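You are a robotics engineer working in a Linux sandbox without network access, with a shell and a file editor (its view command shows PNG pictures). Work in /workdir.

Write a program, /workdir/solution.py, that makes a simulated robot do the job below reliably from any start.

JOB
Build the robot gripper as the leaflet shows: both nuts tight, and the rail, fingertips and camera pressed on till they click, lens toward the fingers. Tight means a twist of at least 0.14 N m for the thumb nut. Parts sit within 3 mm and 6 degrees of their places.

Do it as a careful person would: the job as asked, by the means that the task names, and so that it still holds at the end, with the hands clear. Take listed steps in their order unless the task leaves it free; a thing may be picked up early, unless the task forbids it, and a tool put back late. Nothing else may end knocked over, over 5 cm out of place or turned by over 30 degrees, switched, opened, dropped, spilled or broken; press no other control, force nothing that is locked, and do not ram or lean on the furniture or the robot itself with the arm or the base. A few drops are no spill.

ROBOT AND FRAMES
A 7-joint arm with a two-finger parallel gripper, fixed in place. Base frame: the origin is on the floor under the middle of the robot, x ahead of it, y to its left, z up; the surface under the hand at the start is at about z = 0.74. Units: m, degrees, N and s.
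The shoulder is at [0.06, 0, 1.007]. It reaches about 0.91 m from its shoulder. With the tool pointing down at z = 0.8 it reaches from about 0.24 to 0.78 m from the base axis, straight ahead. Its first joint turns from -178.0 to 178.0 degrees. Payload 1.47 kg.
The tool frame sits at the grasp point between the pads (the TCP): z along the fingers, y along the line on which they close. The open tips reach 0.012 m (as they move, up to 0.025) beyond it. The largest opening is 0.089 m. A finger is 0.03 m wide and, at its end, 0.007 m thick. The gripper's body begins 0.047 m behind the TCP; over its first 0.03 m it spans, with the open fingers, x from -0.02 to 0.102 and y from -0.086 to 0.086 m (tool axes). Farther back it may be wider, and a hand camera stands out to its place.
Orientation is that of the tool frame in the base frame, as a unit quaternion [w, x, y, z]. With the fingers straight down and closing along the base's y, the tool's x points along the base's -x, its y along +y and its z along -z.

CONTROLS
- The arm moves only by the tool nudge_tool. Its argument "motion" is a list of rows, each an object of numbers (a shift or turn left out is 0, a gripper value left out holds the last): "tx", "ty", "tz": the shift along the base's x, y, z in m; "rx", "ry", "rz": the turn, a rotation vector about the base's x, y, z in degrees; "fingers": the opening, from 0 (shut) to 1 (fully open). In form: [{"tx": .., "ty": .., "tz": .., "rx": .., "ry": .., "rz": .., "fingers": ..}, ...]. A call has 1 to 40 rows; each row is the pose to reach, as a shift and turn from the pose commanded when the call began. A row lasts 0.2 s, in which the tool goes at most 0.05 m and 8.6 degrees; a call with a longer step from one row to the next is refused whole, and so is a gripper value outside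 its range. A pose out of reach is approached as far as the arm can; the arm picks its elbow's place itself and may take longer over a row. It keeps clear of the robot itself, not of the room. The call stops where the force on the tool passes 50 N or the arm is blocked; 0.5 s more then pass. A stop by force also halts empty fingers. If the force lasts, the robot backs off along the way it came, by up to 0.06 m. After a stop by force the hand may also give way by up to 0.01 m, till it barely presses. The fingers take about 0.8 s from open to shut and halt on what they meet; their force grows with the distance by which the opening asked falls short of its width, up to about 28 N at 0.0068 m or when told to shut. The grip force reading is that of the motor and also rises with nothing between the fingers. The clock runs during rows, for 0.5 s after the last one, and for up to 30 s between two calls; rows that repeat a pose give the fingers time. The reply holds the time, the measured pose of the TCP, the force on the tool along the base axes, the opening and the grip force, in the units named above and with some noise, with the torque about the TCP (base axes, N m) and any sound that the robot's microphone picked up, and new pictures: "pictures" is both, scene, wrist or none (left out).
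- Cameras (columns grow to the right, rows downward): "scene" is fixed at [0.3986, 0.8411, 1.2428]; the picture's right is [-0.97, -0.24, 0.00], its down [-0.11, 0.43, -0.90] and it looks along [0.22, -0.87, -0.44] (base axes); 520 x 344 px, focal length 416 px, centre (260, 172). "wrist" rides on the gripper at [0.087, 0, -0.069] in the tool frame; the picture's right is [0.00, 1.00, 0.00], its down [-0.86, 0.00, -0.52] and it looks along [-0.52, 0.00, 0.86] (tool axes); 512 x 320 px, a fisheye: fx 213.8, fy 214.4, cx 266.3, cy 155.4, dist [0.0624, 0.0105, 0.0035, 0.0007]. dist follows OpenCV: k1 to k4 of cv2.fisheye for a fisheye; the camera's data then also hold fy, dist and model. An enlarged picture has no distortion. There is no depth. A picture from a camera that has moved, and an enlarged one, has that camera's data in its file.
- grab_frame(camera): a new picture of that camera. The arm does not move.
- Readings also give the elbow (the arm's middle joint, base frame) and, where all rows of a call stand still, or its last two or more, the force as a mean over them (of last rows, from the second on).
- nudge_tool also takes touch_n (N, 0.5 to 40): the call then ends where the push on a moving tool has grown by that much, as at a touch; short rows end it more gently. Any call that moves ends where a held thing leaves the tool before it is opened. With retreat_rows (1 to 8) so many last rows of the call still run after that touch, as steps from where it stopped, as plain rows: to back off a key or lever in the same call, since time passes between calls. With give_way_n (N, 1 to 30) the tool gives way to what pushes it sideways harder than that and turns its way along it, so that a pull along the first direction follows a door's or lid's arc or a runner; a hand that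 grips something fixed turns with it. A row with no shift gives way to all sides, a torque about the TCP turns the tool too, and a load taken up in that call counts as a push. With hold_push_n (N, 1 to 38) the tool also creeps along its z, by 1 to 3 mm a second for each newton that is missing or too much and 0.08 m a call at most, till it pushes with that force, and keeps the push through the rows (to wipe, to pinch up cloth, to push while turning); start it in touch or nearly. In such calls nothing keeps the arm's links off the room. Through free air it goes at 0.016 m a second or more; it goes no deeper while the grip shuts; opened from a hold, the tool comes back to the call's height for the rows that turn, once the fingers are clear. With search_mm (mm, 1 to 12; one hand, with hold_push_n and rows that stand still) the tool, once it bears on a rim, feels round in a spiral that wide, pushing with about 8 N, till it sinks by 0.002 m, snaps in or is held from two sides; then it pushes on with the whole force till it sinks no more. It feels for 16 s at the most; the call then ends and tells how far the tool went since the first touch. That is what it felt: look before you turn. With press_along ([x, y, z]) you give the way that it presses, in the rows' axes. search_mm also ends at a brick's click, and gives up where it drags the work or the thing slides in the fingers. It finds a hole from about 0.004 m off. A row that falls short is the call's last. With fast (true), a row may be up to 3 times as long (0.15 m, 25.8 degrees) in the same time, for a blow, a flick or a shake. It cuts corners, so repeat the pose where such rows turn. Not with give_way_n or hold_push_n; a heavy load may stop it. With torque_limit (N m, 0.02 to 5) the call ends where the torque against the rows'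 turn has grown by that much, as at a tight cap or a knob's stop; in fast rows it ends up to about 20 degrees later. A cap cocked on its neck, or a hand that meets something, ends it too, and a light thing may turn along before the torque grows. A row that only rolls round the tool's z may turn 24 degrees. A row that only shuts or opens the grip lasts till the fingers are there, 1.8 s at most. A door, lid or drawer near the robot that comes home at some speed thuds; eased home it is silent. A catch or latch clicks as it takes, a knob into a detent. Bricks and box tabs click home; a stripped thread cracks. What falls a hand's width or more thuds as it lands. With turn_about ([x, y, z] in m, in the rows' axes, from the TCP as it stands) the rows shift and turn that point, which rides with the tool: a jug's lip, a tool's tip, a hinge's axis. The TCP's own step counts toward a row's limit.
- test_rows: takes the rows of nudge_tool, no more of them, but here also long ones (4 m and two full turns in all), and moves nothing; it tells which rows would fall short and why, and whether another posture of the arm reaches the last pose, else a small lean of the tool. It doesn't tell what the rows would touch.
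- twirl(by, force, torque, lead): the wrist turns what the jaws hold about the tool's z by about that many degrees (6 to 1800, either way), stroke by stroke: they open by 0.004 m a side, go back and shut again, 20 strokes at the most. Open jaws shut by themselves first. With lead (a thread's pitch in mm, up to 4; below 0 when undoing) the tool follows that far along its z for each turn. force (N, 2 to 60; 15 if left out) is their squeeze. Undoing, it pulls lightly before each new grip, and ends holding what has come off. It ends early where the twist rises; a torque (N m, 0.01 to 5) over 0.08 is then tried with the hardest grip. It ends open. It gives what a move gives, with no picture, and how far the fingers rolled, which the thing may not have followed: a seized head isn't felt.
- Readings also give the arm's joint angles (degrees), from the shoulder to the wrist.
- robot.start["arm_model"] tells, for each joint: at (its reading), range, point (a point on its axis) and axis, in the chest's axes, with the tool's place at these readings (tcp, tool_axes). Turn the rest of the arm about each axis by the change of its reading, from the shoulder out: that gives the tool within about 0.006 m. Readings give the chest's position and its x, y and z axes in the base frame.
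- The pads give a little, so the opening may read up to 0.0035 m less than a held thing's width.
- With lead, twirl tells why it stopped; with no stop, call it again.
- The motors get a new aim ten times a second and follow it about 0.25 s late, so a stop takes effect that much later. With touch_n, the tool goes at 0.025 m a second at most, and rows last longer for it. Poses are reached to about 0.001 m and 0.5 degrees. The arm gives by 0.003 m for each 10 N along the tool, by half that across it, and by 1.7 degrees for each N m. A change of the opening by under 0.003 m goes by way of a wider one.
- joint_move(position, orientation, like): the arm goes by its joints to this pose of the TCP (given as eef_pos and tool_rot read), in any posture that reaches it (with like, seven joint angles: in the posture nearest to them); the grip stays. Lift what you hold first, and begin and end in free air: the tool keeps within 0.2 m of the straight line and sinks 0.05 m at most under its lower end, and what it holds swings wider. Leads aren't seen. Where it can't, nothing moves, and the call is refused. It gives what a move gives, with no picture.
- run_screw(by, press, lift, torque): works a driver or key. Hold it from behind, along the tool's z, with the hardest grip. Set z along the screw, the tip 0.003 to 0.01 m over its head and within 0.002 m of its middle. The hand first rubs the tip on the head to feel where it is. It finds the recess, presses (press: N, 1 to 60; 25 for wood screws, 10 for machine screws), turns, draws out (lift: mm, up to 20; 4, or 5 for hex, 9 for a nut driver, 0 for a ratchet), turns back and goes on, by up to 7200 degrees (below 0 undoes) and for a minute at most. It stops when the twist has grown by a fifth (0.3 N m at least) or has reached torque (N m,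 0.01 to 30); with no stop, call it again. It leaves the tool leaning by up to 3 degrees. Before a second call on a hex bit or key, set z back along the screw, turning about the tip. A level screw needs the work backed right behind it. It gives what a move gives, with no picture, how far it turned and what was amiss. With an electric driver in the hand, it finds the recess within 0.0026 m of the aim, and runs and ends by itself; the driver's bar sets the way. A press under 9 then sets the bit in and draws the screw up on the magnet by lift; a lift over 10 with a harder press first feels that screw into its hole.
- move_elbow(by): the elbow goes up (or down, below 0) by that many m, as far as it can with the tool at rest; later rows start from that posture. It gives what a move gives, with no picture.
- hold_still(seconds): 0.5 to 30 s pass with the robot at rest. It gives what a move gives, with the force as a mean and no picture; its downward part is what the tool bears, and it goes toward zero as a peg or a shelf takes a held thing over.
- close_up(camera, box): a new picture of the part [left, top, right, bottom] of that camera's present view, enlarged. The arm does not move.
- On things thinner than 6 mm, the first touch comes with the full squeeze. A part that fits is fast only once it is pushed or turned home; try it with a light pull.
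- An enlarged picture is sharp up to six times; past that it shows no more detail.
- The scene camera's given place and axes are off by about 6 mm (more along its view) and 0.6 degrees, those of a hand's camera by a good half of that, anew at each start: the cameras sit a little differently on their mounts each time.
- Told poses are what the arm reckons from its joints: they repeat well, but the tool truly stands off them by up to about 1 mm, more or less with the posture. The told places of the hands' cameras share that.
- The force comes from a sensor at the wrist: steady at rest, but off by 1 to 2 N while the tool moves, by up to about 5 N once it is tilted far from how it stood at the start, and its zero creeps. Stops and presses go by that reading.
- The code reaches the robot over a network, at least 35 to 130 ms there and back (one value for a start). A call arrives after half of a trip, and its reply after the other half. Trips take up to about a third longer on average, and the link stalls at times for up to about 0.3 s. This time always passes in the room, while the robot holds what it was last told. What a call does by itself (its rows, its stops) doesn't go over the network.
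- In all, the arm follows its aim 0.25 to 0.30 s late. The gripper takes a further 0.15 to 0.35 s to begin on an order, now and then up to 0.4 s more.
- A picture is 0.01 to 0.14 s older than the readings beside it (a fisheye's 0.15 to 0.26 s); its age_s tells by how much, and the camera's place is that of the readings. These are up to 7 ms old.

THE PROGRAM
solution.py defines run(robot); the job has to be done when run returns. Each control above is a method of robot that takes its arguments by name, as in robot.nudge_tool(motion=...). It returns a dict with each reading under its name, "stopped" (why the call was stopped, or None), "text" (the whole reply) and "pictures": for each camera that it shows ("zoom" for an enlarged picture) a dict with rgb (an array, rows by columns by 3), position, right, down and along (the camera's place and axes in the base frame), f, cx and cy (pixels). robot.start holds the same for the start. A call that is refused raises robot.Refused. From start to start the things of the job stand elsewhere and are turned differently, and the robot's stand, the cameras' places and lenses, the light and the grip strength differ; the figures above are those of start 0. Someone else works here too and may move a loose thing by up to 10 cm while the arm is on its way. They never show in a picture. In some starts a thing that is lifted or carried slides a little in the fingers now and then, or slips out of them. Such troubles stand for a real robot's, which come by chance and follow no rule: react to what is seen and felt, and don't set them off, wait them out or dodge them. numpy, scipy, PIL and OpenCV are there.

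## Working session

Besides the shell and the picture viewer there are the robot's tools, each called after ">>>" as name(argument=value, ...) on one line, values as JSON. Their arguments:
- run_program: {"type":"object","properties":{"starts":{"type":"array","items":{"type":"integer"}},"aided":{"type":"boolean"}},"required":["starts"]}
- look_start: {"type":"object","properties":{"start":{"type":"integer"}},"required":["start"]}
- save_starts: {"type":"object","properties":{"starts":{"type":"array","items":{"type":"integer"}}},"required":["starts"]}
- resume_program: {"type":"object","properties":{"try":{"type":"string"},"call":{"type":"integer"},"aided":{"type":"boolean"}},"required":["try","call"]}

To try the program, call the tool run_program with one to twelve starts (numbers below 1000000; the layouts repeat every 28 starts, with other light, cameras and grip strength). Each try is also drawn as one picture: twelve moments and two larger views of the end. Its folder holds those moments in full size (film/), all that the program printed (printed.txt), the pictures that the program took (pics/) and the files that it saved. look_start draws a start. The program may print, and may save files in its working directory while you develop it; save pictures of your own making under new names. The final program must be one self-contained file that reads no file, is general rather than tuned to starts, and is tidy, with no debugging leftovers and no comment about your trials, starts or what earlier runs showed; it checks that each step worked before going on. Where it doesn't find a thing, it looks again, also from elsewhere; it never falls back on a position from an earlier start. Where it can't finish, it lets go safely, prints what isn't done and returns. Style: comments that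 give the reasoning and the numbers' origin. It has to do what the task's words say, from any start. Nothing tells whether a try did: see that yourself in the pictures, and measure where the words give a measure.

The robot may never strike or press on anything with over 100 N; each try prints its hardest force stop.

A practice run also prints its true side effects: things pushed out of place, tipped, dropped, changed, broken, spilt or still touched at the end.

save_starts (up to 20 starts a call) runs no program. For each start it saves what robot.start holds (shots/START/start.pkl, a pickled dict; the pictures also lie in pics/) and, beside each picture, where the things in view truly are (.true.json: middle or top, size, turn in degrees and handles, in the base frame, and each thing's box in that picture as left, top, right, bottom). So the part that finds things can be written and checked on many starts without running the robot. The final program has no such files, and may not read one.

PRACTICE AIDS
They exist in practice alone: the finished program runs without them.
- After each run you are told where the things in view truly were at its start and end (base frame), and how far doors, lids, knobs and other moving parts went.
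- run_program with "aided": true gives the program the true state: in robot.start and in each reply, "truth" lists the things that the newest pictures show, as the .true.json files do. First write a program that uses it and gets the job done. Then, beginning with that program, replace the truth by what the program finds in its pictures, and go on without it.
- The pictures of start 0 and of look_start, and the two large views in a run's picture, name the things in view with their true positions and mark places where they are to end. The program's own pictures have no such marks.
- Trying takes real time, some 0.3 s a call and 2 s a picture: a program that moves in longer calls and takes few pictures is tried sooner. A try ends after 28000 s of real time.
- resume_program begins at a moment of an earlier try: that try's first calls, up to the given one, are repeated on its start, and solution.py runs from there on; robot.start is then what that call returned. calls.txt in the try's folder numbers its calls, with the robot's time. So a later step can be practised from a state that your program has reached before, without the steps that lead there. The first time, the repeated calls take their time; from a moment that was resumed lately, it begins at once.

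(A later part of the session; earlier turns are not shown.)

```bash
cd /workdir && cat src/j_scene.py src/h_room.py
```

```text
# ---------------------------------------------------------------------------
# What is where on the table
# ---------------------------------------------------------------------------

KIT = {FOOT: 1, RACK: 1, RAIL: 1, HOUSING: 1, FINGER: 2, LINK: 2, CRANK: 1, POST: 1, SERVO: 1, SLIDER: 2,
       CAMERA: 1, FINGERTIP: 2, NUT: 2}
# Large things are sought first, so that small ones of a like colour aren't sought within them.
# Kinds of one tier compete for what they both resemble.
TIERS = ((FOOT, RACK), (RAIL, HOUSING, FINGER, LINK, CRANK, POST, SERVO), (SLIDER, CAMERA, FINGERTIP, NUT))
# True parts score about 0.75 to 0.95, and things that only resemble them about 0.5.
SURE = 0.62
# From close by, 0.75 to 1 of a part's edges are borne out, and about 0.3 where it is not.
SEEN = 0.58
# How far a loose part may be off its known pose (mm, degrees): flat on a surface, propped upright, or tilted.
LEVEL, PROPPED, TILTED = (4, 4, 0.02, 0.02, 0.02, 5), (3, 3, 0.02, 2, 2, 3), (2, 2, 1.5, 3, 3, 4)


class Thing:
    def __init__(self, kind, T, doubt=LEVEL):
        self.kind, self.pose, self.doubt = kind, T, doubt
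        # A stray part was lost and found again, and may lie any way round. A staged one was set down by plan.
        self.built = self.strayed = self.staged = False
        # While it is held: its pose in the tool frame and the fingers' gap.
        self.hold = self.width = None

    @property
    def middle(self):
        return apply(self.pose, self.kind.centre)

    @property
    def corners(self):
        return apply(self.pose, self.kind.corners)


class Scene:
    """The things on the table, and the looking that keeps their places true."""

    def __init__(self, arm, pictures):
        self.arm, self.table = arm, Table(pictures)
        self.things, self.held, self.green, self.calibrated = [], None, None, False
        # Things that are missing, in their last known poses.
        self.lost = []
        # Places that seemed bare but would not take a part, and for each kind the grasps that have failed.
        self.blocked, self.failed = [], collections.defaultdict(list)
        self.cells = np.array(list(itertools.product(np.arange(0, 1.05, 0.02), np.arange(-1, 1, 0.02), [TABLE_Z])))

    def of(self, kind):
        return [thing for thing in self.things if thing.kind is kind]

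    def shapes(self, *without):
        if self.held:
            self.held.pose = self.arm.tool @ self.held.hold
        return [(thing.kind, thing.pose) for thing in self.things if thing not in without]

    def relief(self, *without):
        """What the hand must keep clear of. Till a lost thing has been sought, that includes its last place."""
        return Relief(self.shapes(self.held, *without) + [(thing.kind, thing.pose) for thing in self.lost], self.table)

    def missing(self):
        return [kind for kind, count in KIT.items() if len(self.of(kind)) < count]

    def loose(self, kind=None):
        return [thing for thing in (self.of(kind) if kind else self.things)
                if thing.kind.grips and not thing.built and thing is not self.held]

    def around(self, *things):
        """All that may hide these things from the hand camera."""
        return [(hand_shadow(self.arm.gap), self.arm.tool), *self.shapes(*things)]

    def poised(self, point, gap, yaws):
        """The easiest pose of the hand, at one of these yaws, that has its fingertips at a point; or None."""
        outward = heading(point - SHOULDER)
        tools = np.array([pose(turn('z', outward) @ turn('y', -lean) @ turn('z', yaw - outward) @ DOWN, point)
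                          for lean in (0, 12, 24) for yaw in yaws]) @ at(z=-tip_reach(gap) / MM)
        costs = strain(tools) + np.where(self.relief().spare(tools, gap, gap) > 0.004, 0, np.inf)
        return tools[costs.argmin()] if costs.min() < np.inf else None

    def travel(self, goal, gap=None):
        """Go to a pose in free air, round and over the things. The gap is set on the way."""
        arm, held = self.arm, self.held
        load = apply(held.hold, held.kind.points[::4]) if held else np.zeros((0, 3))
        for _ in range(2):
            arm.raise_elbow()
            path = self.relief().route(arm.numbers(), goal, max(arm.gap, gap or 0), load)
            if path is None:
                raise Trouble('there is no free way for the hand')
            arrived = arm.follow(path, gap, 0.8 if held else 1.0)
            self.check_hold()
            if not arrived:
                raise Trouble(f'the arm was {arm.reply["stopped"]}')
            if math.dist(arm.tool[:3, 3], goal[:3, 3]) < 0.004 and angle_between(arm.tool, goal) < 2:
                return
        raise Trouble('the arm fell short of its goal')

    def check_hold(self):
        """Make sure that a held part is still there. The pads give by up to 3.5 mm."""
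        arm, held = self.arm, self.held
        if held and (arm.gap < held.width - 0.0045 or 'left the tool' in str(arm.reply['stopped'])):
            held.pose = arm.tool @ held.hold
            self.lose(held)
            raise Surprise(f'the {held.kind.name} left the fingers')

    def locate(self, thing):
        """Measure a loose thing's pose from where the hand hovers. If it isn't there, it counts as lost."""
        kind = thing.kind
        view = self.arm.look(thing.corners, 130)
        longest = np.argmax((kind.high - kind.low) * np.linalg.norm(thing.pose[:2, :3], axis=0))
        frame = pose(turn('z', heading(thing.pose[:3, longest])), thing.middle)
        doubt = (*thing.doubt[:5], 0.02 if kind is NUT and abs(thing.pose[2, 2]) > 0.99 else thing.doubt[5])
        starts = [thing.pose, *(kind.flipped(thing.pose) if thing.strayed else ())]
        fits = [wide_fit([view], [(kind, T)], frame, doubt, self.around(thing)) for T in starts]
        # A part that is the other way round has to explain clearly more edges.
        best = np.argmax([result.evidence + 4 * (k == 0) for k, result in enumerate(fits)])
        if fits[best].share < SEEN:
            self.lose(thing)
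            raise Surprise(f'the {kind.name} is not where it was')
        thing.pose = fits[best].motion @ starts[best]

    def lose(self, thing):
        self.things.remove(thing)
        self.lost.append(thing)
        if thing is self.held:
            self.held = None

    def scan(self, view):
        return Scan(view, self.green, self.arm.gap)

    def floor(self, point):
        """The height at which a loose part would lie here: on the table, the foot or the rack."""
        for thing in self.of(FOOT) + self.of(RACK):
            plate = thing.kind.prisms[0]
            if plate.contains(apply(inverse(thing.pose), [[*point[:2], thing.pose[2, 3] + 5 * MM]]))[0]:
                return thing.pose[2, 3] + plate.high
        return TABLE_Z if self.table.inside(point) > 0.025 else None

    def candidates(self, scans, kind, any_way):
        """Things of this kind that the scans may show, each with its merit."""
        rests = kind.rests if any_way and kind not in (FOOT, RACK) else [kind.usual]
        if kind is POST and self.of(RACK):
            # The post stands nowhere but in its slot, where the rack hides its lower end.
            slots = [self.of(RACK)[0].pose @ end @ POST_IN_RACK @ way for end in FOOT.twins for way in FOOT.twins]
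            poses = [settled([s.view for s in scans], POST, T, self.shapes(), 5, (6, 4, 3, 2, 1.5))[0] for T in slots]
            found = [(merit(scans, POST, T, self.shapes()), Thing(POST, T, PROPPED)) for T in poses]
            if max(score for score, _ in found) > SURE:
                return found
            return [(score, Thing(POST, T)) for score, T in sightings(scans, POST, rests, self.shapes(), self.floor)
                    if T[2, 2] < 0.9 or T[2, 3] < TABLE_Z + 0.008]
        return [(score, Thing(kind, T)) for score, T in sightings(scans, kind, rests, self.shapes(), self.floor)]

    def detect(self, scans, any_way):
        """Add those of the missing things that the scans show: laid out as usual, or lying in any way."""
        for tier in TIERS:
            found = [f for kind in tier if kind in self.missing() for f in self.candidates(scans, kind, any_way)]
            for score, new in sorted(found, key=lambda f: -f[0]):
                free = all(np.linalg.norm(new.middle - thing.middle) > 0.014 for thing in self.things)
                if score > SURE and free and new.kind in self.missing():
                    new.strayed = any_way
                    self.things.append(new)

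    def overview(self, interest):
        """Take a picture from high up, from where it shows most of the cells of interest; they count less after it."""
        arm, here = self.arm, self.arm.numbers()
        middle = np.array([arm.lens['cx'], 105])
        best = []
        # Leaning by 18 degrees, the upper part of the camera's picture looks straight down from 0.3 m.
        stands = ((0.3, 18), (0.42, 18), (0.55, 18), (0.67, 20), (0.7, 28))
        for bearing, (radius, lean) in itertools.product(range(-84, 85, 6), stands):
            tool = from_polar((bearing, radius, 0.978, lean, 0, 0))
            if self.table.inside(apply(tool, [[0, 0, 0], [0.108, 0, -0.06]]), walls_only=True).min() > 0.11:
                pixels = fisheye_pixels(arm.lens, apply(inverse(tool @ arm.mount), self.cells))
                shown = np.clip((92 - np.abs(pixels - middle + (0, 8)).max(1)) / 20, 0, 1)
                way = abs(bearing - here[0]) / 60 + abs(radius - here[1])
                best.append((interest @ shown / (1 + 0.35 * way), tool, shown))
        _, tool, shown = max(best, key=lambda b: b[0])
        interest *= 1 - 0.9 * shown
        self.travel(tool, None if self.held else FULL_GAP)
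        if not self.calibrated:
            x = arm.lens['cx']
            mount, share = mount_from_fingers([arm.zoom([x + a, 165, x + a + 120, 285]) for a in (-140, 20)], arm.gap)
            if share > 0.8:
                arm.mount, self.calibrated = mount, True
        return arm.zoom([*(middle - 105), *(middle + 105)])

    def open_cells(self):
        """The cells where a part could lie within the arm's reach."""
        radius = np.linalg.norm((self.cells - SHOULDER)[:, :2], axis=1)
        free = (self.table.inside(self.cells) > 0.03) & (radius > 0.22) & (radius < 0.9)
        for leaflet in self.of(LEAFLET):
            x, y, _ = apply(inverse(leaflet.pose), self.cells).T
            free &= (np.abs(x) > 0.21) | (y < 0)
        return free

    def survey(self):
        """Find all the things, looking on from other places while any is missing."""
        # Parts are seldom laid out at the very edge, so that is looked at last.
        interest = np.clip(self.table.inside(self.cells) / 0.15, 0.2, 1) ** 2
        views = []
        for _ in range(24):
            wanted = interest * self.open_cells()
            views.append(self.overview(wanted))
            interest = np.where(self.open_cells(), wanted, interest)
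            if wanted.sum() < 0.3 * self.open_cells().sum() and self.calibrated:
                self.green = green_of(views)
                for view in views:
                    view.place(self.arm.mount)
                scans = [self.scan(view) for view in views]
                self.table.widen(table_points(scans))
                self.things = [Thing(LEAFLET, T) for T in leaflet_places(scans)]
                self.detect(scans, any_way=False)
                if len(views) > 14:
                    self.detect(scans, any_way=True)
                if not self.missing() and (self.of(LEAFLET) or len(views) > 14):
                    return

    def search(self):
        """Look for the missing things, first where they were last and then ever further away."""
        hints = np.array([thing.middle for thing in self.lost] or [self.arm.tool[:3, 3]])
        distance = np.linalg.norm(self.cells[:, None, :2] - hints[:, :2], axis=2).min(1)
        interest = self.open_cells() * (np.exp(-(distance / 0.09) ** 2) + 0.03 / (1 + (distance / 0.2) ** 2))
        scans = []
        while self.missing() and len(scans) < 12:
            scans.append(self.scan(self.overview(interest)))
            self.review(scans[-1])
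            self.detect(scans[-3:], any_way=True)
        self.lost = [thing for thing in self.lost if thing.kind in self.missing()]

    def review(self, scan):
        """Strike out loose things where the scan shows bare table in their place."""
        for thing in self.loose():
            _, bare, whole = scan.fill(thing.kind, thing.pose)[0]
            if bare > 0.3 * whole and scan.shows(thing.kind, thing.pose) > 0.7:
                self.lose(thing)


# ---------------------------------------------------------------------------
# Keeping clear of things
# ---------------------------------------------------------------------------

def box_points(boxes, spacing):
    """Points on the faces of boxes (mm), at most so far apart."""
    points = []
    for box in boxes:
        axes = [np.linspace(a, b, 1 + math.ceil((b - a) / spacing)) for a, b in box]
        grid = np.stack(np.meshgrid(*axes, indexing='ij'), -1).reshape(-1, 3)
        points.append(grid[(grid[..., None] == np.array(box)).any((1, 2))])
    return np.vstack(points) * MM


def swept_boxes(shut, wide):
    """The hand's boxes, grown to all that they pass through between two openings."""
    return [[[(min(a[0], b[0]), max(a[1], b[1])) for a, b in zip(*pair)] for pair in zip(*group)]
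            for group in zip(hand_boxes(shut), hand_boxes(wide))]


@functools.cache
def hand_points(shut, wide):
    fingers, rest = swept_boxes(shut, wide)
    return box_points(fingers, 4), box_points(rest, 15)


def forearm_points(tools):
    """Points along the wrist and the forearm, which are about 0.055 m thick around them.

    The wrist's bend may also hang straight below the hand's axis.
    """
    axis, wrist = tools[:, :3, 2], wrist_of(tools)
    back = tools[:, :3, 3] - HAND_LENGTH * axis
    hanging = back - WRIST_OFFSET * unit(UP - axis[:, 2:] * axis) * (axis[:, 2:] > -0.9)
    home = unit(SHOULDER - wrist)
    # The elbow stands above the line to the shoulder, by the triangle of forearm and upper arm.
    span = np.minimum(np.linalg.norm(SHOULDER - wrist, axis=1, keepdims=True), ARM_SPAN)
    cosine = np.clip((FOREARM ** 2 + span ** 2 - (ARM_SPAN - FOREARM) ** 2) / (2 * FOREARM * span), -1, 1)
    way = home * cosine + unit(UP - home[:, 2:] * home) * np.sqrt(1 - cosine ** 2)
    return np.stack([back, hanging, wrist, wrist + 0.07 * way, wrist + 0.14 * way, wrist + 0.21 * way], 1)


class Relief:
    """The height of whatever stands at each point of the table, on a grid of 1 mm.

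    What is above the relief can also leave straight upward, so one test serves a pose and the way to it.
    """
    CORNER, SHAPE = np.array([-0.2, -1.1]), (1400, 2200)

    def __init__(self, things, table):
        top = np.full(self.SHAPE, TABLE_Z, np.float32)
        for solid, T in things:
            for prism in solid.prisms:
                if prism.colour:
                    self.paint(top, prism, T)
        self.maps = {1: (cv2.dilate(top, np.ones((3, 3))), 1)}
        coarse = cv2.dilate(top, np.ones((5, 5)))[2::4, 2::4].copy()
        cells = self.CORNER + (np.moveaxis(np.indices(coarse.shape), 0, -1) + 0.5) * 4 * MM
        coarse[table.inside(cells, walls_only=True) < 0] = 2.0
        for margin in (8, 20, 56):
            brush = cv2.getStructuringElement(cv2.MORPH_ELLIPSE, (margin // 2 + 1,) * 2)
            self.maps[margin] = (cv2.dilate(coarse, brush), 4)

    def paint(self, top, prism, T):
        corners = apply(T, prism.corners())
        low = np.clip(((corners.min(0)[:2] - self.CORNER) / MM).astype(int), 0, self.SHAPE)
        high = np.clip(((corners.max(0)[:2] - self.CORNER) / MM).astype(int) + 1, 0, self.SHAPE)
        x, y = (self.CORNER[k] + (np.arange(low[k], high[k]) + 0.5) * MM for k in (0, 1))
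        ceiling, floor = np.full((len(x), len(y)), np.inf), np.full((len(x), len(y)), -np.inf)
        faces = np.vstack([np.c_[prism.normals, 0 * prism.offsets], UP, -UP]) @ prism.frame @ T[:3, :3].T
        for (a, b, c), d in zip(faces, (faces @ corners.T).max(1)):
            height = (d - a * x[:, None] - b * y) / (c if abs(c) > 1e-5 else 1e-5)
            if c > -1e-5:
                ceiling = np.minimum(ceiling, height)
            else:
                floor = np.maximum(floor, height)
        window = top[low[0]:high[0], low[1]:high[1]]
        window[...] = np.where(ceiling > floor, np.maximum(window, ceiling), window)

    def above(self, points, margin):
        """The least height of each row of points over what stands within margin (mm) of them."""
        grid, step = self.maps[margin]
        index = np.clip(((points[..., :2] - self.CORNER) / (step * MM)).astype(int), 0, np.array(grid.shape) - 1)
        return (points[..., 2] - grid[index[..., 0], index[..., 1]]).min(-1)

    def over(self, tools, points, margin):
        """The same for points that ride on the tool."""
        return self.above(points @ tools[:, :3, :3].transpose(0, 2, 1) + tools[:, None, :3, 3], margin)

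    def spare(self, tools, shut, wide):
        """How much lower the hand could be: the fingers to the millimetre, the rest with 5 mm in hand."""
        fingers, rest = hand_points(shut, wide)
        return np.minimum.reduce([self.over(tools, fingers, 1), self.over(tools, rest, 8) - 0.005,
                                  self.above(forearm_points(tools), 56) - 0.06])

    def route(self, start, goal, gap, load):
        """A way from polar numbers to a pose, as low as is safe, since a part that slips should not fall far.

        load holds points of what is carried, in the tool frame. Returns None if there is no such way.
        """
        end = polar(goal)
        count = 3 + int(np.abs((end - start) / (1.5, 0.015, 0.03, 4, 4, 6)).max())
        share = np.linspace(0, 1, count)[:, None]
        fingers, rest = hand_points(*[round(gap, 2)] * 2)
        points, ways = np.vstack([fingers[::3], rest, load]), []
        for dip in (0, 0.06, 0.13, 0.22):
            numbers = start + (end - start) * share
            numbers[:, 1] -= np.sin(math.pi * share[:, 0]) ** 0.7 * np.clip(numbers[:, 1] - 0.32, 0, dip)
            tools = np.array([from_polar(row) for row in numbers])
            need = 0.015 - np.minimum(self.over(tools, points, 20), self.above(forearm_points(tools), 56) - 0.055)
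            steps = [np.linalg.norm(B[:3, 3] - A[:3, 3]) + 0.002 * angle_between(A, B) for A, B in zip(tools, tools[1:])]
            marks = np.r_[0, np.cumsum(steps)]
            # Ramps of one in one, and a level stretch of 20 mm beyond each high place.
            ramps = np.maximum(0, np.abs(marks - marks[:, None]) - 0.02)
            tools[:, 2, 3] = (np.maximum(0, need) + tools[:, 2, 3] - ramps).max(1)
            short = max(0, 0.002 - spare_reach(tools).min())
            ways.append((tools[:, 2, 3].mean() + 0.2 * dip + 20 * short, short, tools))
        _, short, tools = min(ways, key=lambda way: way[0])
        return [*tools, goal] if short < 0.008 else None
```

```bash
cd /workdir && cat src/m_work.py src/n_work.py
```

```text
# ---------------------------------------------------------------------------
# Taking parts and setting them down
# ---------------------------------------------------------------------------

class Handler:
    """Moves single parts about the table."""

    def __init__(self, robot):
        self.arm = Arm(robot)
        self.scene = Scene(self.arm, robot.start['pictures'])

    def approach(self, thing, tool, gap):
        """Hover, see where the part truly is, and bring the fingers to it. Returns the tool's pose aimed at."""
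        arm, planned = self.arm, thing.pose
        self.scene.travel(tool @ at(z=-HOVER), gap)
        self.scene.locate(thing)
        if apart(thing.kind, planned, thing.pose) > 0.005 or angle_between(planned, thing.pose) > 6:
            raise Surprise(f'the {thing.kind.name} lies otherwise than it seemed')
        tool = thing.pose @ inverse(planned) @ tool
        arm.creep([tool @ at(z=-40), tool], 4, 4)
        if math.dist(arm.tool[:3, 3], tool[:3, 3]) > 0.002:
            self.back_out(gap)
            raise Trouble(f'the fingers stopped short of the {thing.kind.name}')
        return tool

    def back_out(self, gap):
        self.arm.grip(gap)
        self.arm.follow([self.arm.tool @ at(z=-35)], pace=0.5)

    def take(self, move):
        arm, thing = self.arm, move.thing
        tool = self.approach(thing, move.tool, move.opening)
        arm.grip(0)
        # The pads give, so the gap may read up to 3.5 mm less than the width.
        if not -0.004 < arm.gap - move.width < 0.002:
            self.back_out(move.opening)
            raise Trouble(f'the fingers did not close on the {thing.kind.name}')
        # The pads centre the part and square it up; within their plane it stays as it lay.
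        off = inverse(arm.tool) @ tool
        thing.hold = pose(turn('y', math.degrees(rotvec(off[:3, :3])[1])), off[:3, 3] * (1, 0, 1)) @ move.hold
        thing.width, self.scene.held = arm.gap, thing
        # What stands in a slot or socket comes out straight up, and slowly.
        sunk = -self.scene.relief().above(thing.corners, 1)
        if sunk > 0.003 and arm.creep([shifted(arm.tool, (min(sunk, 0.03) + 0.003) * UP)], 15):
            self.scene.check_hold()
            self.let_go()
            raise Trouble(f'the {thing.kind.name} is stuck')
        self.scene.check_hold()

    def held_corners(self):
        held = self.scene.held
        return apply(self.arm.tool @ held.hold, held.kind.corners)

    def measure_hold(self, view):
        """See how the part sits in the fingers.

        One picture tells its distance only to 1 or 2 mm, so its depth in the fingers is left as the arm found it,
        unless the edges show a slide. An upright hand takes a part truly to 0.5 mm, so there only a slide counts
        that shows across the line of sight.
        """
        arm, thing = self.arm, self.scene.held
        others = self.scene.around(thing)
        frame, group = arm.tool @ at(z=tip_reach(arm.gap) / MM - 8), [(thing.kind, thing.pose)]
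        firm = fit([view], group, frame, (1, 0.2, 0.1, 0.2, 0.6, 0.3), (3, *FINE), others)
        slid = wide_fit([view], group, frame, (3, 0.2, 3, 0.4, 6, 0.6), others)
        differ = np.linalg.norm(apply(firm.motion, thing.corners) - apply(slid.motion, thing.corners), axis=1).mean()
        margin = -0.01 if differ > 1.8 * MM and slid.borne > 45 else 0.1
        across = np.cross(apply(slid.motion, thing.corners) - thing.corners, unit(thing.corners - view.eye))
        shown = lean_of(arm.tool) > 15 or np.linalg.norm(across, axis=1).mean() > MM
        result = slid if shown and slid.share > firm.share + margin else firm
        if max(firm.share, slid.share) < SEEN:
            raise Trouble(f'the {thing.kind.name} does not sit in the fingers as it should')
        thing.hold = inverse(arm.tool) @ result.motion @ thing.pose

    def let_go(self):
        thing = self.scene.held
        thing.pose, self.scene.held = self.arm.tool @ thing.hold, None
        self.back_out(thing.width + PLAY)

    def set_down(self, place, brace=None, look=True):
        """Put the held part on the table. One that is to be braced comes down 5 mm short and is slid to its wall."""
        scene, arm, thing = self.scene, self.arm, self.scene.held
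        short = np.zeros(3) if brace is None else 0.005 * brace
        place = shifted(place, -short)
        tool, width = place @ inverse(thing.hold), round(thing.width, 3)
        scene.travel(raised(tool, 14 - min(0, scene.relief().spare(tool[None], width, width)[0]) / MM))
        if look:
            self.measure_hold(arm.look(self.held_corners(), 130))
            tool = place @ inverse(thing.hold)
        if not arm.creep([pose(tool[:3, :3], (*tool[:2, 3], arm.aim[2])), raised(tool, 3)], 3, 2):
            arm.creep([raised(tool, -8)], 2, 0.6)
        scene.check_hold()
        if look and arm.tool[2, 3] - tool[2, 3] > 0.006:
            scene.blocked.append(np.r_[place[:2, 3], TABLE_Z])
            raise Trouble(f'the {thing.kind.name} met something where it was to be set down')
        if brace is not None:
            arm.creep([raised(arm.tool, 1), raised(shifted(arm.tool, 1.7 * short), 1)], 2, 0.5)
            arm.creep([raised(arm.tool, -5)], 2, 0.5)
        self.let_go()
        thing.pose, thing.doubt, thing.staged = shifted(place, short), LEVEL if brace is None else PROPPED, True
        if not look:
            scene.lose(thing)

    def put_aside(self):
        """Free the hand after some trouble. If the part's hold is in doubt, it is set down by touch and sought anew."""
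        scene = self.scene
        try:
            self.set_down(plan_rest(scene, scene.held))
        except Trouble as trouble:
            print(f'While setting a part down: {trouble}.')
            if scene.held:
                self.set_down(plan_rest(scene, scene.held), look=False)

    def drag(self, drag):
        arm, thing = self.arm, drag.thing
        tool = self.approach(thing, drag.tool, 0)
        arm.creep([shifted(tool, drag.pull)], 10, 4)
        thing.pose = shifted(thing.pose, arm.tool[:3, 3] - tool[:3, 3])
        self.scene.lose(thing)
        clear = shifted(arm.tool, -0.003 * unit(drag.pull))
        arm.follow([clear, clear @ at(z=-40), raised(clear @ at(z=-40), 50)], pace=0.4)


# ---------------------------------------------------------------------------
# The work: where its parts are, and whether they are all still home
# ---------------------------------------------------------------------------

# The stacks that bear on a catch, from the top down: one at each end of the rail, and the camera.
STACKS = [[f'{which} {name}' for name in ('fingertip', 'finger', 'slider')] for which in ('first', 'second')] + [['camera']]


class Inspector(Handler):
    """Keeps track of what is built."""

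    def __init__(self, robot):
        super().__init__(robot)
        # The parts in their seats by their steps' names, and the catches that would not be heard to take again.
        self.built, self.given_up = {}, 0

    def poses(self):
        """Where each step's part is or will be."""
        poses = {name: thing.pose for name, thing in self.built.items()}
        for step in STEPS:
            poses.setdefault(step.name, seat_of(step, poses))
        return poses

    def seat(self, step):
        return seat_of(step, self.poses())

    def sits(self, thing, step):
        """Whether a part is in a step's seat, or a nut on its stud. A link needs its slider within 1.2 mm."""
        seat = self.seat(step)
        off = thing.middle - apply(seat, thing.kind.centre)
        return (math.hypot(*off[:2]) < (0.0012 if thing.kind is SLIDER else 0.002)
                and abs(off[2]) < (0.011 if thing.kind is NUT else 0.002)
                and min(angle_between(thing.pose @ twin, seat) for twin in thing.kind.twins) < 9)

    def add(self, thing, step):
        thing.pose, thing.built = self.seat(step), True
        self.built[step.name] = thing

    def remove(self, name):
        thing = self.built.pop(name)
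        thing.built, thing.doubt = False, TILTED
        return thing

    def measure_part(self, view, name):
        """Find a seated part within its slack, from where it was last seen or else from the middle of its seat."""
        thing = self.built[name]
        x, y, tilt, spin = SLACK[thing.kind]
        best = None
        for start in [thing.pose] + [self.seat(step) for step in STEPS if step.name == name]:
            if best is None or best.share < 0.8:
                result = fit([view], [(thing.kind, start)], start, (x, y, 0.02, tilt, tilt, spin), (2.5, *FINE),
                             self.scene.around(thing))
                if best is None or result.evidence > best.evidence + 2:
                    best, found = result, result.motion @ start
        if best.share > SEEN and best.borne > 15:
            thing.pose = found
        return best

    def measure_work(self, view, about, doubt=2):
        """Find the work as a whole, within doubt (mm), flat on the table. True if the picture bears it out."""
        built = list(self.built.values())
        before = [(thing.kind, thing.pose) for thing in built]
        frame = pose(self.built['foot'].pose[:3, :3], about)
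        result = wide_fit([view], before, frame, (doubt, doubt, 0.5, 0.01, 0.01, 0.35 * doubt), self.scene.around(*built))
        # The work's height is known better than the camera's, which may be off by 1.5 mm.
        motion = shifted(result.motion, view.level(apply(result.motion, about), about[2]))
        for thing in built:
            thing.pose = motion @ thing.pose
        # Parts that sit loosely may each have shifted by a millimetre, which spoils the fit of the whole.
        fits = [result] if result.share > 0.75 else [self.measure_part(view, name) for name in self.built]
        if sum(result.borne for result in fits) > SEEN * sum(result.expected for result in fits):
            return True
        for thing, (_, T) in zip(built, before):
            thing.pose = T
        return False

    def miss_work(self):
        """The work does not show where it should. A bare foot may have been moved by someone, and is sought anew."""
        if len(self.built) == 1:
            self.scene.lose(self.remove('foot'))
        raise Trouble('the work is not where it was')

    def view_seat(self, step):
        """Take a picture of a seat and of what the hand holds, and measure the work and the seat's hosts in it."""
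        seat = self.seat(step)
        corners = [apply(seat, step.kind.corners), *([self.held_corners()] if self.scene.held else [])]
        view = self.arm.look(np.vstack(corners), 160)
        found = self.measure_work(view, seat[:3, 3])
        if self.scene.held:
            self.measure_hold(view)
        if not found:
            self.miss_work()
        for name in hosts_of(step.name):
            self.measure_part(view, name)
        return view

    def go_round(self, corners, first):
        """Pictures of some part of the work: from where the hand is if that is to be first, then from its four sides."""
        scene = self.scene
        if first:
            yield self.arm.look(corners, 160)
        top = np.r_[(corners.min(0) + corners.max(0))[:2] / 2, corners[:, 2].max()]
        for yaw in heading(self.built['foot'].pose[:3, 0]) + np.array([90, 0, 180, -90]):
            # The camera stands out along the tool's x, so the fingers keep 30 mm to the other side.
            for height in (60, 100, 140):
                tool = scene.poised(top + turn('z', yaw) @ (-30, 0, height) * MM, FULL_GAP, yaw + np.array([-20, 0, 20]))
                if tool is not None:
                    scene.travel(tool, FULL_GAP)
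                    yield self.arm.look(corners, 160)
                    break

    def inspect(self, names, from_here=False):
        """Look at built parts till each has been seen in its seat, or bearing one that is. The others count as lost."""
        from_here = not self.mend() and from_here
        unseen, found = set(names), False
        corners = np.vstack([self.built[name].corners for name in names])
        for view in self.go_round(corners, from_here):
            if self.measure_work(view, corners.mean(0), 2 if from_here else 5):
                found = True
                for name in [name for name in self.built if name in unseen]:
                    result = self.measure_part(view, name)
                    if result.share > SEEN and result.borne > 15:
                        unseen -= bearers_of(name)
                if not unseen:
                    return
        if not found:
            self.miss_work()
        for name in unseen - {'foot'}:
            self.scene.lose(self.remove(name))
        raise Trouble('not to be seen in place: ' + ', '.join(sorted(unseen)))

    def open_catches(self):
        sounds = self.arm.sounds
        return sum(thing.kind in CLICKING for thing in self.built.values()) - sounds.count('snap') + sounds.count('pop')

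    def mend(self):
        """Press home whatever has come off its catch. True if there was any.

        A rail that was levered off takes again as soon as it lies level, so light presses come first.
        """
        if self.open_catches() <= self.given_up:
            return False
        scene, arm, poses = self.scene, self.arm, self.poses()
        yaws = heading(poses['foot'][:3, 0]) + np.array([0, 180])
        for push, stack in itertools.product((5, 8, 12), STACKS[:2 + ('camera' in self.built)]):
            name = next((name for name in stack if name in self.built), stack[-1])
            corners = apply(poses[name], STEP_NAMED[name].kind.corners)
            top = corners[corners[:, 2] > corners[:, 2].max() - 0.003].mean(0)
            tool = scene.poised(top + 0.015 * UP, 0, yaws)
            if tool is not None and self.open_catches() > self.given_up:
                scene.travel(tool, 0)
                arm.creep([raised(tool, -45)], push, 0.7)
                arm.follow([raised(tool, 10)], pace=0.3)
        self.given_up = max(0, self.open_catches())
        return True
```

```bash
cd /workdir && cat src/o_build.py src/l_steps.py
```

```text
# ---------------------------------------------------------------------------
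# Building
# ---------------------------------------------------------------------------

# The nuts must take 0.14 N m; the rest is for what the wrist's sensor and side loads add.
TWIST = 0.2
# A nut sinks 8 mm in 6.5 turns.
PITCH = 1.25
# Places to try round the one that a picture gives: in mm along the line of sight, where it errs most, and across it.
PECKS = [(0, 0), (0, 0), (0.7, 0), (-0.7, 0), (0, 0.5), (0, -0.5), (1.4, 0), (-1.4, 0), (0, 0)]
# The moves, regrasps included, after which a step is given up.
PATIENCE = 16


class Builder(Inspector):
    """Puts the parts in, step by step."""

    def line_up(self, step, twin):
        """Bring the held part just over its seat. Returns the tool's pose that has it seated."""
        scene, arm, thing = self.scene, self.arm, self.scene.held
        for _ in range(3):
            self.view_seat(step)
            tool = self.seat(step) @ twin @ inverse(thing.hold)
            width = round(thing.width, 3)
            if strain(tool[None])[0] == np.inf or scene.relief().spare(tool[None], width, width + PLAY)[0] < -0.3 * MM:
                raise Trouble(f'as the {thing.kind.name} is held, the hand has no room at its seat')
            if step.kind is NUT and (lean_of(tool) > 2 or np.linalg.norm(thing.hold[:2, 3]) > 0.0015):
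                raise Trouble('the nut is held off the axis that it is to turn about')
            far = math.dist(arm.tool[:2, 3], tool[:2, 3]) > 0.003 or angle_between(arm.tool, tool) > 3
            arm.follow([raised(tool, step.depth + 9)] + [raised(tool, step.depth + 5)] * (not far), pace=0.3)
            scene.check_hold()
            if not far:
                return tool
        raise Trouble(f'the {thing.kind.name} will not line up with its seat')

    def lower(self, tool, touch, pace):
        """Go down to the pose that has the held part seated, or to a touch. Returns the height that is left."""
        self.arm.creep([raised(tool, -4)], touch, pace)
        self.scene.check_hold()
        return self.arm.tool[2, 3] - tool[2, 3]

    def peck(self, step, tool):
        """Find a finger's way into its socket by light touches; a spiral's push would lever the rail off its catch.

        A leaning hand knows the peg's distance to a few millimetres only. But once the peg stands on the rim
        its height is known, and a picture then shows just where it is.
        """
        scene, arm, thing = self.scene, self.arm, self.scene.held
        for along, across in PECKS:
            height = self.lower(tool, 3, 0.9)
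            if height < 0.55 * step.depth * MM:
                if height > 0.003:
                    self.lower(tool, 5, 0.6)
                return True
            view, seat = self.view_seat(step), self.seat(step)
            others, held = scene.around(), thing.pose
            held = fit([view], [(FINGER_PEG, held)], held, (1.5, 1.5, 1.5, 0.01, 0.01, 0.01), FINE, others).motion @ held
            end = view.onto(view.project(held[:3, 3]), seat[2, 3] + step.depth * MM)
            aside = turn('z', heading(end - view.eye)) @ (along, across, 0) * MM
            tool = shifted(seat @ inverse(pose(held[:3, :3], end)) @ arm.tool, aside)
            arm.follow([raised(arm.tool, 3), raised(tool, step.depth + 3)], pace=0.1)
        return False

    def insert(self, step, twin, reach):
        """Lower the held part into its seat, feeling for it up to reach (mm) aside. True if it is home."""
        scene, arm = self.scene, self.arm
        tool, heard = self.line_up(step, twin), len(arm.sounds)
        if step.kind is FINGER:
            return self.peck(step, tool)
        # A nut goes 2 mm over the stud's end and meets the thread 5.7 mm above its seat.
        tool, depth = (raised(tool, 5.7), 3.5) if step.kind is NUT else (tool, step.depth)
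        # With the hand upright, the arm finds a seat's height to about 1 mm.
        if self.lower(tool, 4, 1.25) > min(2.5, 0.4 * depth) * MM and 'snap' not in arm.sounds[heard:]:
            arm.feel(12 if step.kind in CLICKING else 9, reach)
            scene.check_hold()
        if step.kind in CLICKING:
            # A press far out on the rail levers it off its catch from about 20 N on, so it grows by steps.
            for push in (8, 12, 16, 20):
                if 'snap' not in arm.sounds[heard:] and arm.tool[2, 3] - tool[2, 3] < 0.006:
                    arm.creep([raised(arm.tool, -12)], push, 0.6)
            return 'snap' in arm.sounds[heard:]
        if abs(arm.tool[2, 3] - tool[2, 3]) > min(4.5, 0.4 * depth) * MM:
            return False
        if step.kind is SLIDER:
            # It drops into the channel anywhere along the rail, but its link needs it within 1 mm.
            along = self.seat(step)[:3, 0]
            off = (tool[:3, 3] - arm.tool[:3, 3]) @ along
            if abs(off) > 0.6 * MM:
                arm.creep([raised(shifted(arm.tool, off * along), 0.3)], 3, 0.6)
        return True

    def withdraw(self, step):
        """Lift the held part till it is clear of its seat. After a press the arm first has to give up its lead."""
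        arm = self.arm
        for _ in range(4):
            lift = self.seat(step)[2, 3] + (step.depth + 9) * MM - self.held_corners()[:, 2].min()
            if lift > 0.002:
                arm.creep([shifted(arm.tool, lift * UP)], 20)
                self.scene.check_hold()

    def put_in(self, step, twin):
        thing = self.scene.held
        self.scene.travel(raised(self.seat(step) @ twin @ inverse(thing.hold), step.depth + 9))
        for reach in (3, 4, 5):
            if self.insert(step, twin, reach):
                return
            self.withdraw(step)
        raise Trouble(f'the {thing.kind.name} does not go in')

    def screw(self, step):
        """Run the nut that stands on its stud down and tighten it."""
        scene, arm, nut = self.scene, self.arm, self.scene.held
        nut.pose, scene.held = arm.tool @ nut.hold, None
        for _ in range(7):
            bound = 'twist' in str(arm.call('twirl', by=1800, force=20, torque=TWIST, lead=PITCH)['stopped'])
            view, seat = self.view_seat(step), self.seat(step)
            start = shifted(seat, max(0, (arm.tool @ nut.hold)[2, 3] - seat[2, 3]) * UP)
            result = wide_fit([view], [(NUT, start)], start, (0.2, 0.2, 3, 0.1, 0.1, 0.01), scene.around(nut))
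            if result.share < SEEN or arm.gap < nut.width:
                scene.lose(nut)
                break
            nut.pose = result.motion @ start
            height = nut.pose[2, 3] - seat[2, 3]
            if bound and height < 0.0015:
                return self.back_out(nut.width + PLAY)
            if bound:
                # A nut that binds before it is down sits cocked on the thread, and rights itself when turned back.
                arm.call('twirl', by=-360, force=20, lead=-PITCH)
            # The fingers follow the thread blindly, so they are put back in their place on the nut.
            arm.creep([pose(arm.tool[:3, :3], seat[:3, 3] + (height + abs(nut.hold[2, 3])) * UP)], 3, 1)
        self.back_out(nut.width + PLAY)
        raise Trouble('the nut does not come tight')

    def carry_out(self, step, move):
        """Make a planned move. After trouble that the grasp may be to blame for, the next grasp is another one."""
        thing = move.thing
        on_stud = step.kind is NUT and self.sits(thing, step)
        try:
            self.take(move)
            if move.stop is not None:
                return self.set_down(move.stop, move.brace)
            if not on_stud:
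                self.put_in(step, move.twin)
        except Surprise:
            raise
        except Trouble:
            self.scene.failed[thing.kind].append(inverse(move.hold))
            raise
        if step.kind is NUT:
            self.screw(step)
        else:
            self.let_go()
        self.add(thing, step)
        if step.kind is not NUT:
            self.inspect([step.name], from_here=True)

    def early_move(self, thing):
        """A move to a stop for a part whose turn has not come, or None."""
        step = [step for step in STEPS if step.kind is thing.kind][-1]
        return plan_move(self.scene, thing, self.seat(step), step.lean, ahead=self.ahead(step))

    def ahead(self, step):
        """The shapes still to be built before this step."""
        poses = self.poses()
        earlier = itertools.takewhile(lambda other: other is not step, STEPS)
        return [(other.kind, poses[other.name]) for other in earlier if other.name not in self.built]

    def make_way(self, step, thing):
        """For a part that can't be taken: drag it nearer, or move what keeps the hand from it, or clear a lane."""
        scene = self.scene
        drag = plan_drag(scene, thing)
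        if drag:
            return self.drag(drag)
        lane = thing.middle + 0.06 * unit((SHOULDER - thing.middle) * (1, 1, 0))
        near = sorted((other for other in scene.loose() if other is not thing and math.dist(other.middle, lane) < 0.22),
                      key=lambda other: np.linalg.norm(other.corners - lane, axis=1).min())[:5]
        for other in [other for other in near if can_take(thing, scene.relief(thing, other))] + near:
            move = self.early_move(other)
            if move:
                return self.carry_out(step, move)
        raise Trouble(f'there is no way to take the {thing.kind.name}')

    def fetch_early(self):
        """Move a part that the growing work would put out of reach. True if there was one."""
        scene = self.scene
        for step in STEPS[5:]:
            for thing in scene.loose(step.kind):
                fixed = [shape for shape in scene.shapes(thing) if not shape[0].grips]
                if not can_take(thing, Relief(fixed + self.ahead(step), scene.table)):
                    move = self.early_move(thing)
                    if move:
                        self.carry_out(step, move)
                    else:
                        self.make_way(step, thing)
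                    return True
        return False

    def advance(self, step, tries):
        """One move toward a step. Each earlier try makes one more regrasp less welcome."""
        scene, parts = self.scene, self.scene.loose(step.kind)
        if not parts:
            raise Trouble(f'no {step.kind.name} is to be found')
        seated = [thing for thing in parts if self.sits(thing, step)]
        if seated and step.kind is not NUT:
            return self.add(seated[0], step)
        if step.kind is LINK and tries and not self.sits(self.built[step.host], STEP_NAMED[step.host]):
            self.remove(step.host)
            raise Trouble('the slider is out of its place')
        if step is STEPS[0] and tries < 6 and self.fetch_early():
            return
        moves = [plan_move(scene, thing, self.seat(step), step.lean, min(tries, 2)) for thing in seated or parts]
        if not any(moves):
            return self.make_way(step, parts[tries % len(parts)])
        self.carry_out(step, min(filter(None, moves), key=lambda move: move.cost))

    def find_missing(self, step):
        """Look for whatever was lost, and for the step's part if none is at hand."""
        scene = self.scene
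        if scene.lost or not scene.of(FOOT) or (step and not scene.loose(step.kind) and not scene.held):
            scene.search()
        if not scene.of(FOOT):
            raise Trouble('the foot is not to be found')
        if 'foot' not in self.built:
            foot = self.built['foot'] = scene.of(FOOT)[0]
            # The foot is the same both ways round. With the post on the far side, the arm needn't reach over it.
            foot.pose = foot.pose @ at(yaw=180 * (foot.pose[:3, 1] @ (foot.middle - SHOULDER) < 0))
            foot.built = True

    def steps_left(self):
        return [step for step in STEPS if step.name not in self.built]

    def build(self):
        """Work on the first step that isn't done. After any trouble, and at the end, the whole work is looked over."""
        tries, troubled = collections.Counter(), False
        while True:
            step = next(iter(self.steps_left()), None)
            name = step.name if step else 'last look'
            if tries[name] == PATIENCE:
                return False
            try:
                self.find_missing(step)
                if self.scene.held:
                    self.put_aside()
                    self.find_missing(step)
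                if troubled or not step:
                    # The nuts were felt to be tight, and the rail hides them.
                    self.inspect([name for name, thing in self.built.items() if thing.kind is not NUT])
                    troubled = False
                if not step:
                    return True
                self.advance(step, tries[name])
            except (Trouble, ValueError) as trouble:
                print(f'At the {name}: {trouble}.')
                troubled = True
            tries[name] += 1

    def finish(self):
        """Free the hand and take it well clear of the work."""
        if self.scene.held:
            self.put_aside()
        bearing = np.clip(self.arm.numbers()[0], -45, 45)
        self.scene.travel(from_polar((bearing, 0.3, 1.05, 0, 0, 0)), FULL_GAP)


def run(robot):
    builder, checked = Builder(robot), False
    try:
        builder.scene.survey()
        checked = builder.build()
        builder.finish()
    except (Trouble, ValueError) as trouble:
        print(f'Stopped: {trouble}.')
    left = [step.name for step in builder.steps_left()]
    left += ['pressing home a catch that let go'] * (builder.open_catches() > 0) + ['the last look'] * (not checked)
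    print('Not done: ' + ', '.join(left) + '.' if left else 'The gripper is built.')


# ---------------------------------------------------------------------------
# The leaflet's steps
# ---------------------------------------------------------------------------

# Each part has its seat on a host (mm) and goes in by depth (mm); the hand may lean so far (degrees) there.
Step = collections.namedtuple('Step', 'name kind host seat depth lean')
# A link joins one of the crank's pins to a slider's; with the slider at x = 61 mm they are 46 mm apart, as its holes are.
CRANK_PIN, SLIDER_PIN = np.array([0, 18, 10]) * MM, np.array([-16, 8, 10]) * MM
STEPS = [
    Step('housing', HOUSING, 'foot', at(z=16), 16, 10),
    Step('first nut', NUT, 'foot', at(62, 0, 22), 10, 0),
    Step('second nut', NUT, 'foot', at(-62, 0, 22), 10, 0),
    Step('servo', SERVO, 'housing', at(z=6), 30, 10),
    Step('rail', RAIL, 'servo', at(z=30), 10, 10),
    Step('crank', CRANK, 'servo', at(z=40), 14, 10),
    Step('first slider', SLIDER, 'rail', at(60.7, 0, 10), 6, 10),
    Step('second slider', SLIDER, 'rail', at(-60.7, 0, 10, 180), 6, 10),
    Step('first link', LINK, 'first slider', None, 11, 10),
    Step('second link', LINK, 'second slider', None, 11, 10),
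    Step('first finger', FINGER, 'first slider', at(10, 0, 10), 18, 50),
    Step('second finger', FINGER, 'second slider', at(10, 0, 10), 18, 50),
    Step('first fingertip', FINGERTIP, 'first finger', at(-13, 0, 66), 18, 10),
    Step('second fingertip', FINGERTIP, 'second finger', at(-13, 0, 66), 18, 10),
    Step('post', POST, 'housing', at(0, 44, 6), 18, 50),
    Step('camera', CAMERA, 'post', at(0, 14, 82), 12, 10)]
STEP_NAMED = {step.name: step for step in STEPS}
CLICKING = (RAIL, FINGERTIP, CAMERA)

# How a seated part can be off its seat, with 0.3 to 0.6 mm of clearance: along x and y (mm), tilted, turned (degrees).
SLACK = {FOOT: (0.3, 0.3, 0.01, 0.15), HOUSING: (0.3, 0.3, 0.01, 0.2), NUT: (0.3, 0.3, 0.1, 0.01),
         SERVO: (0.3, 0.3, 0.2, 0.7), RAIL: (0.4, 0.4, 0.02, 0.7), CRANK: (0.3, 0.3, 0.05, 2),
         SLIDER: (1.5, 0.4, 0.05, 0.7), LINK: (0.7, 0.5, 0.1, 1), FINGER: (0.5, 0.3, 0.8, 1),
         FINGERTIP: (0.5, 0.5, 0.7, 1.5), POST: (0.2, 0.2, 1, 1), CAMERA: (0.7, 0.7, 1, 1.5)}


def link_pins(step, poses):
    """The two pins for a link: of the crank's two, the one on the same side as the slider's."""
    slider = apply(poses[step.host], SLIDER_PIN)
    return min(apply(poses['crank'], [CRANK_PIN * (1, s, 1) for s in SIDES]), key=lambda p: math.dist(p, slider)), slider


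def hosts_of(name):
    """The names of the parts that a step's part sits on."""
    step = STEP_NAMED.get(name)
    return [step.host, *['crank'] * (step.kind is LINK)] if step else []


def bearers_of(name):
    """The name itself and those of all the parts beneath it."""
    return {name}.union(*map(bearers_of, hosts_of(name)))


def seat_of(step, poses):
    """Where a step's part belongs, given the poses of the parts before it by their steps' names."""
    if step.kind is LINK:
        a, b = link_pins(step, poses)
        return pose(turn('z', heading(b - a)), (a + b) / 2)
    return poses[step.host] @ step.seat
```

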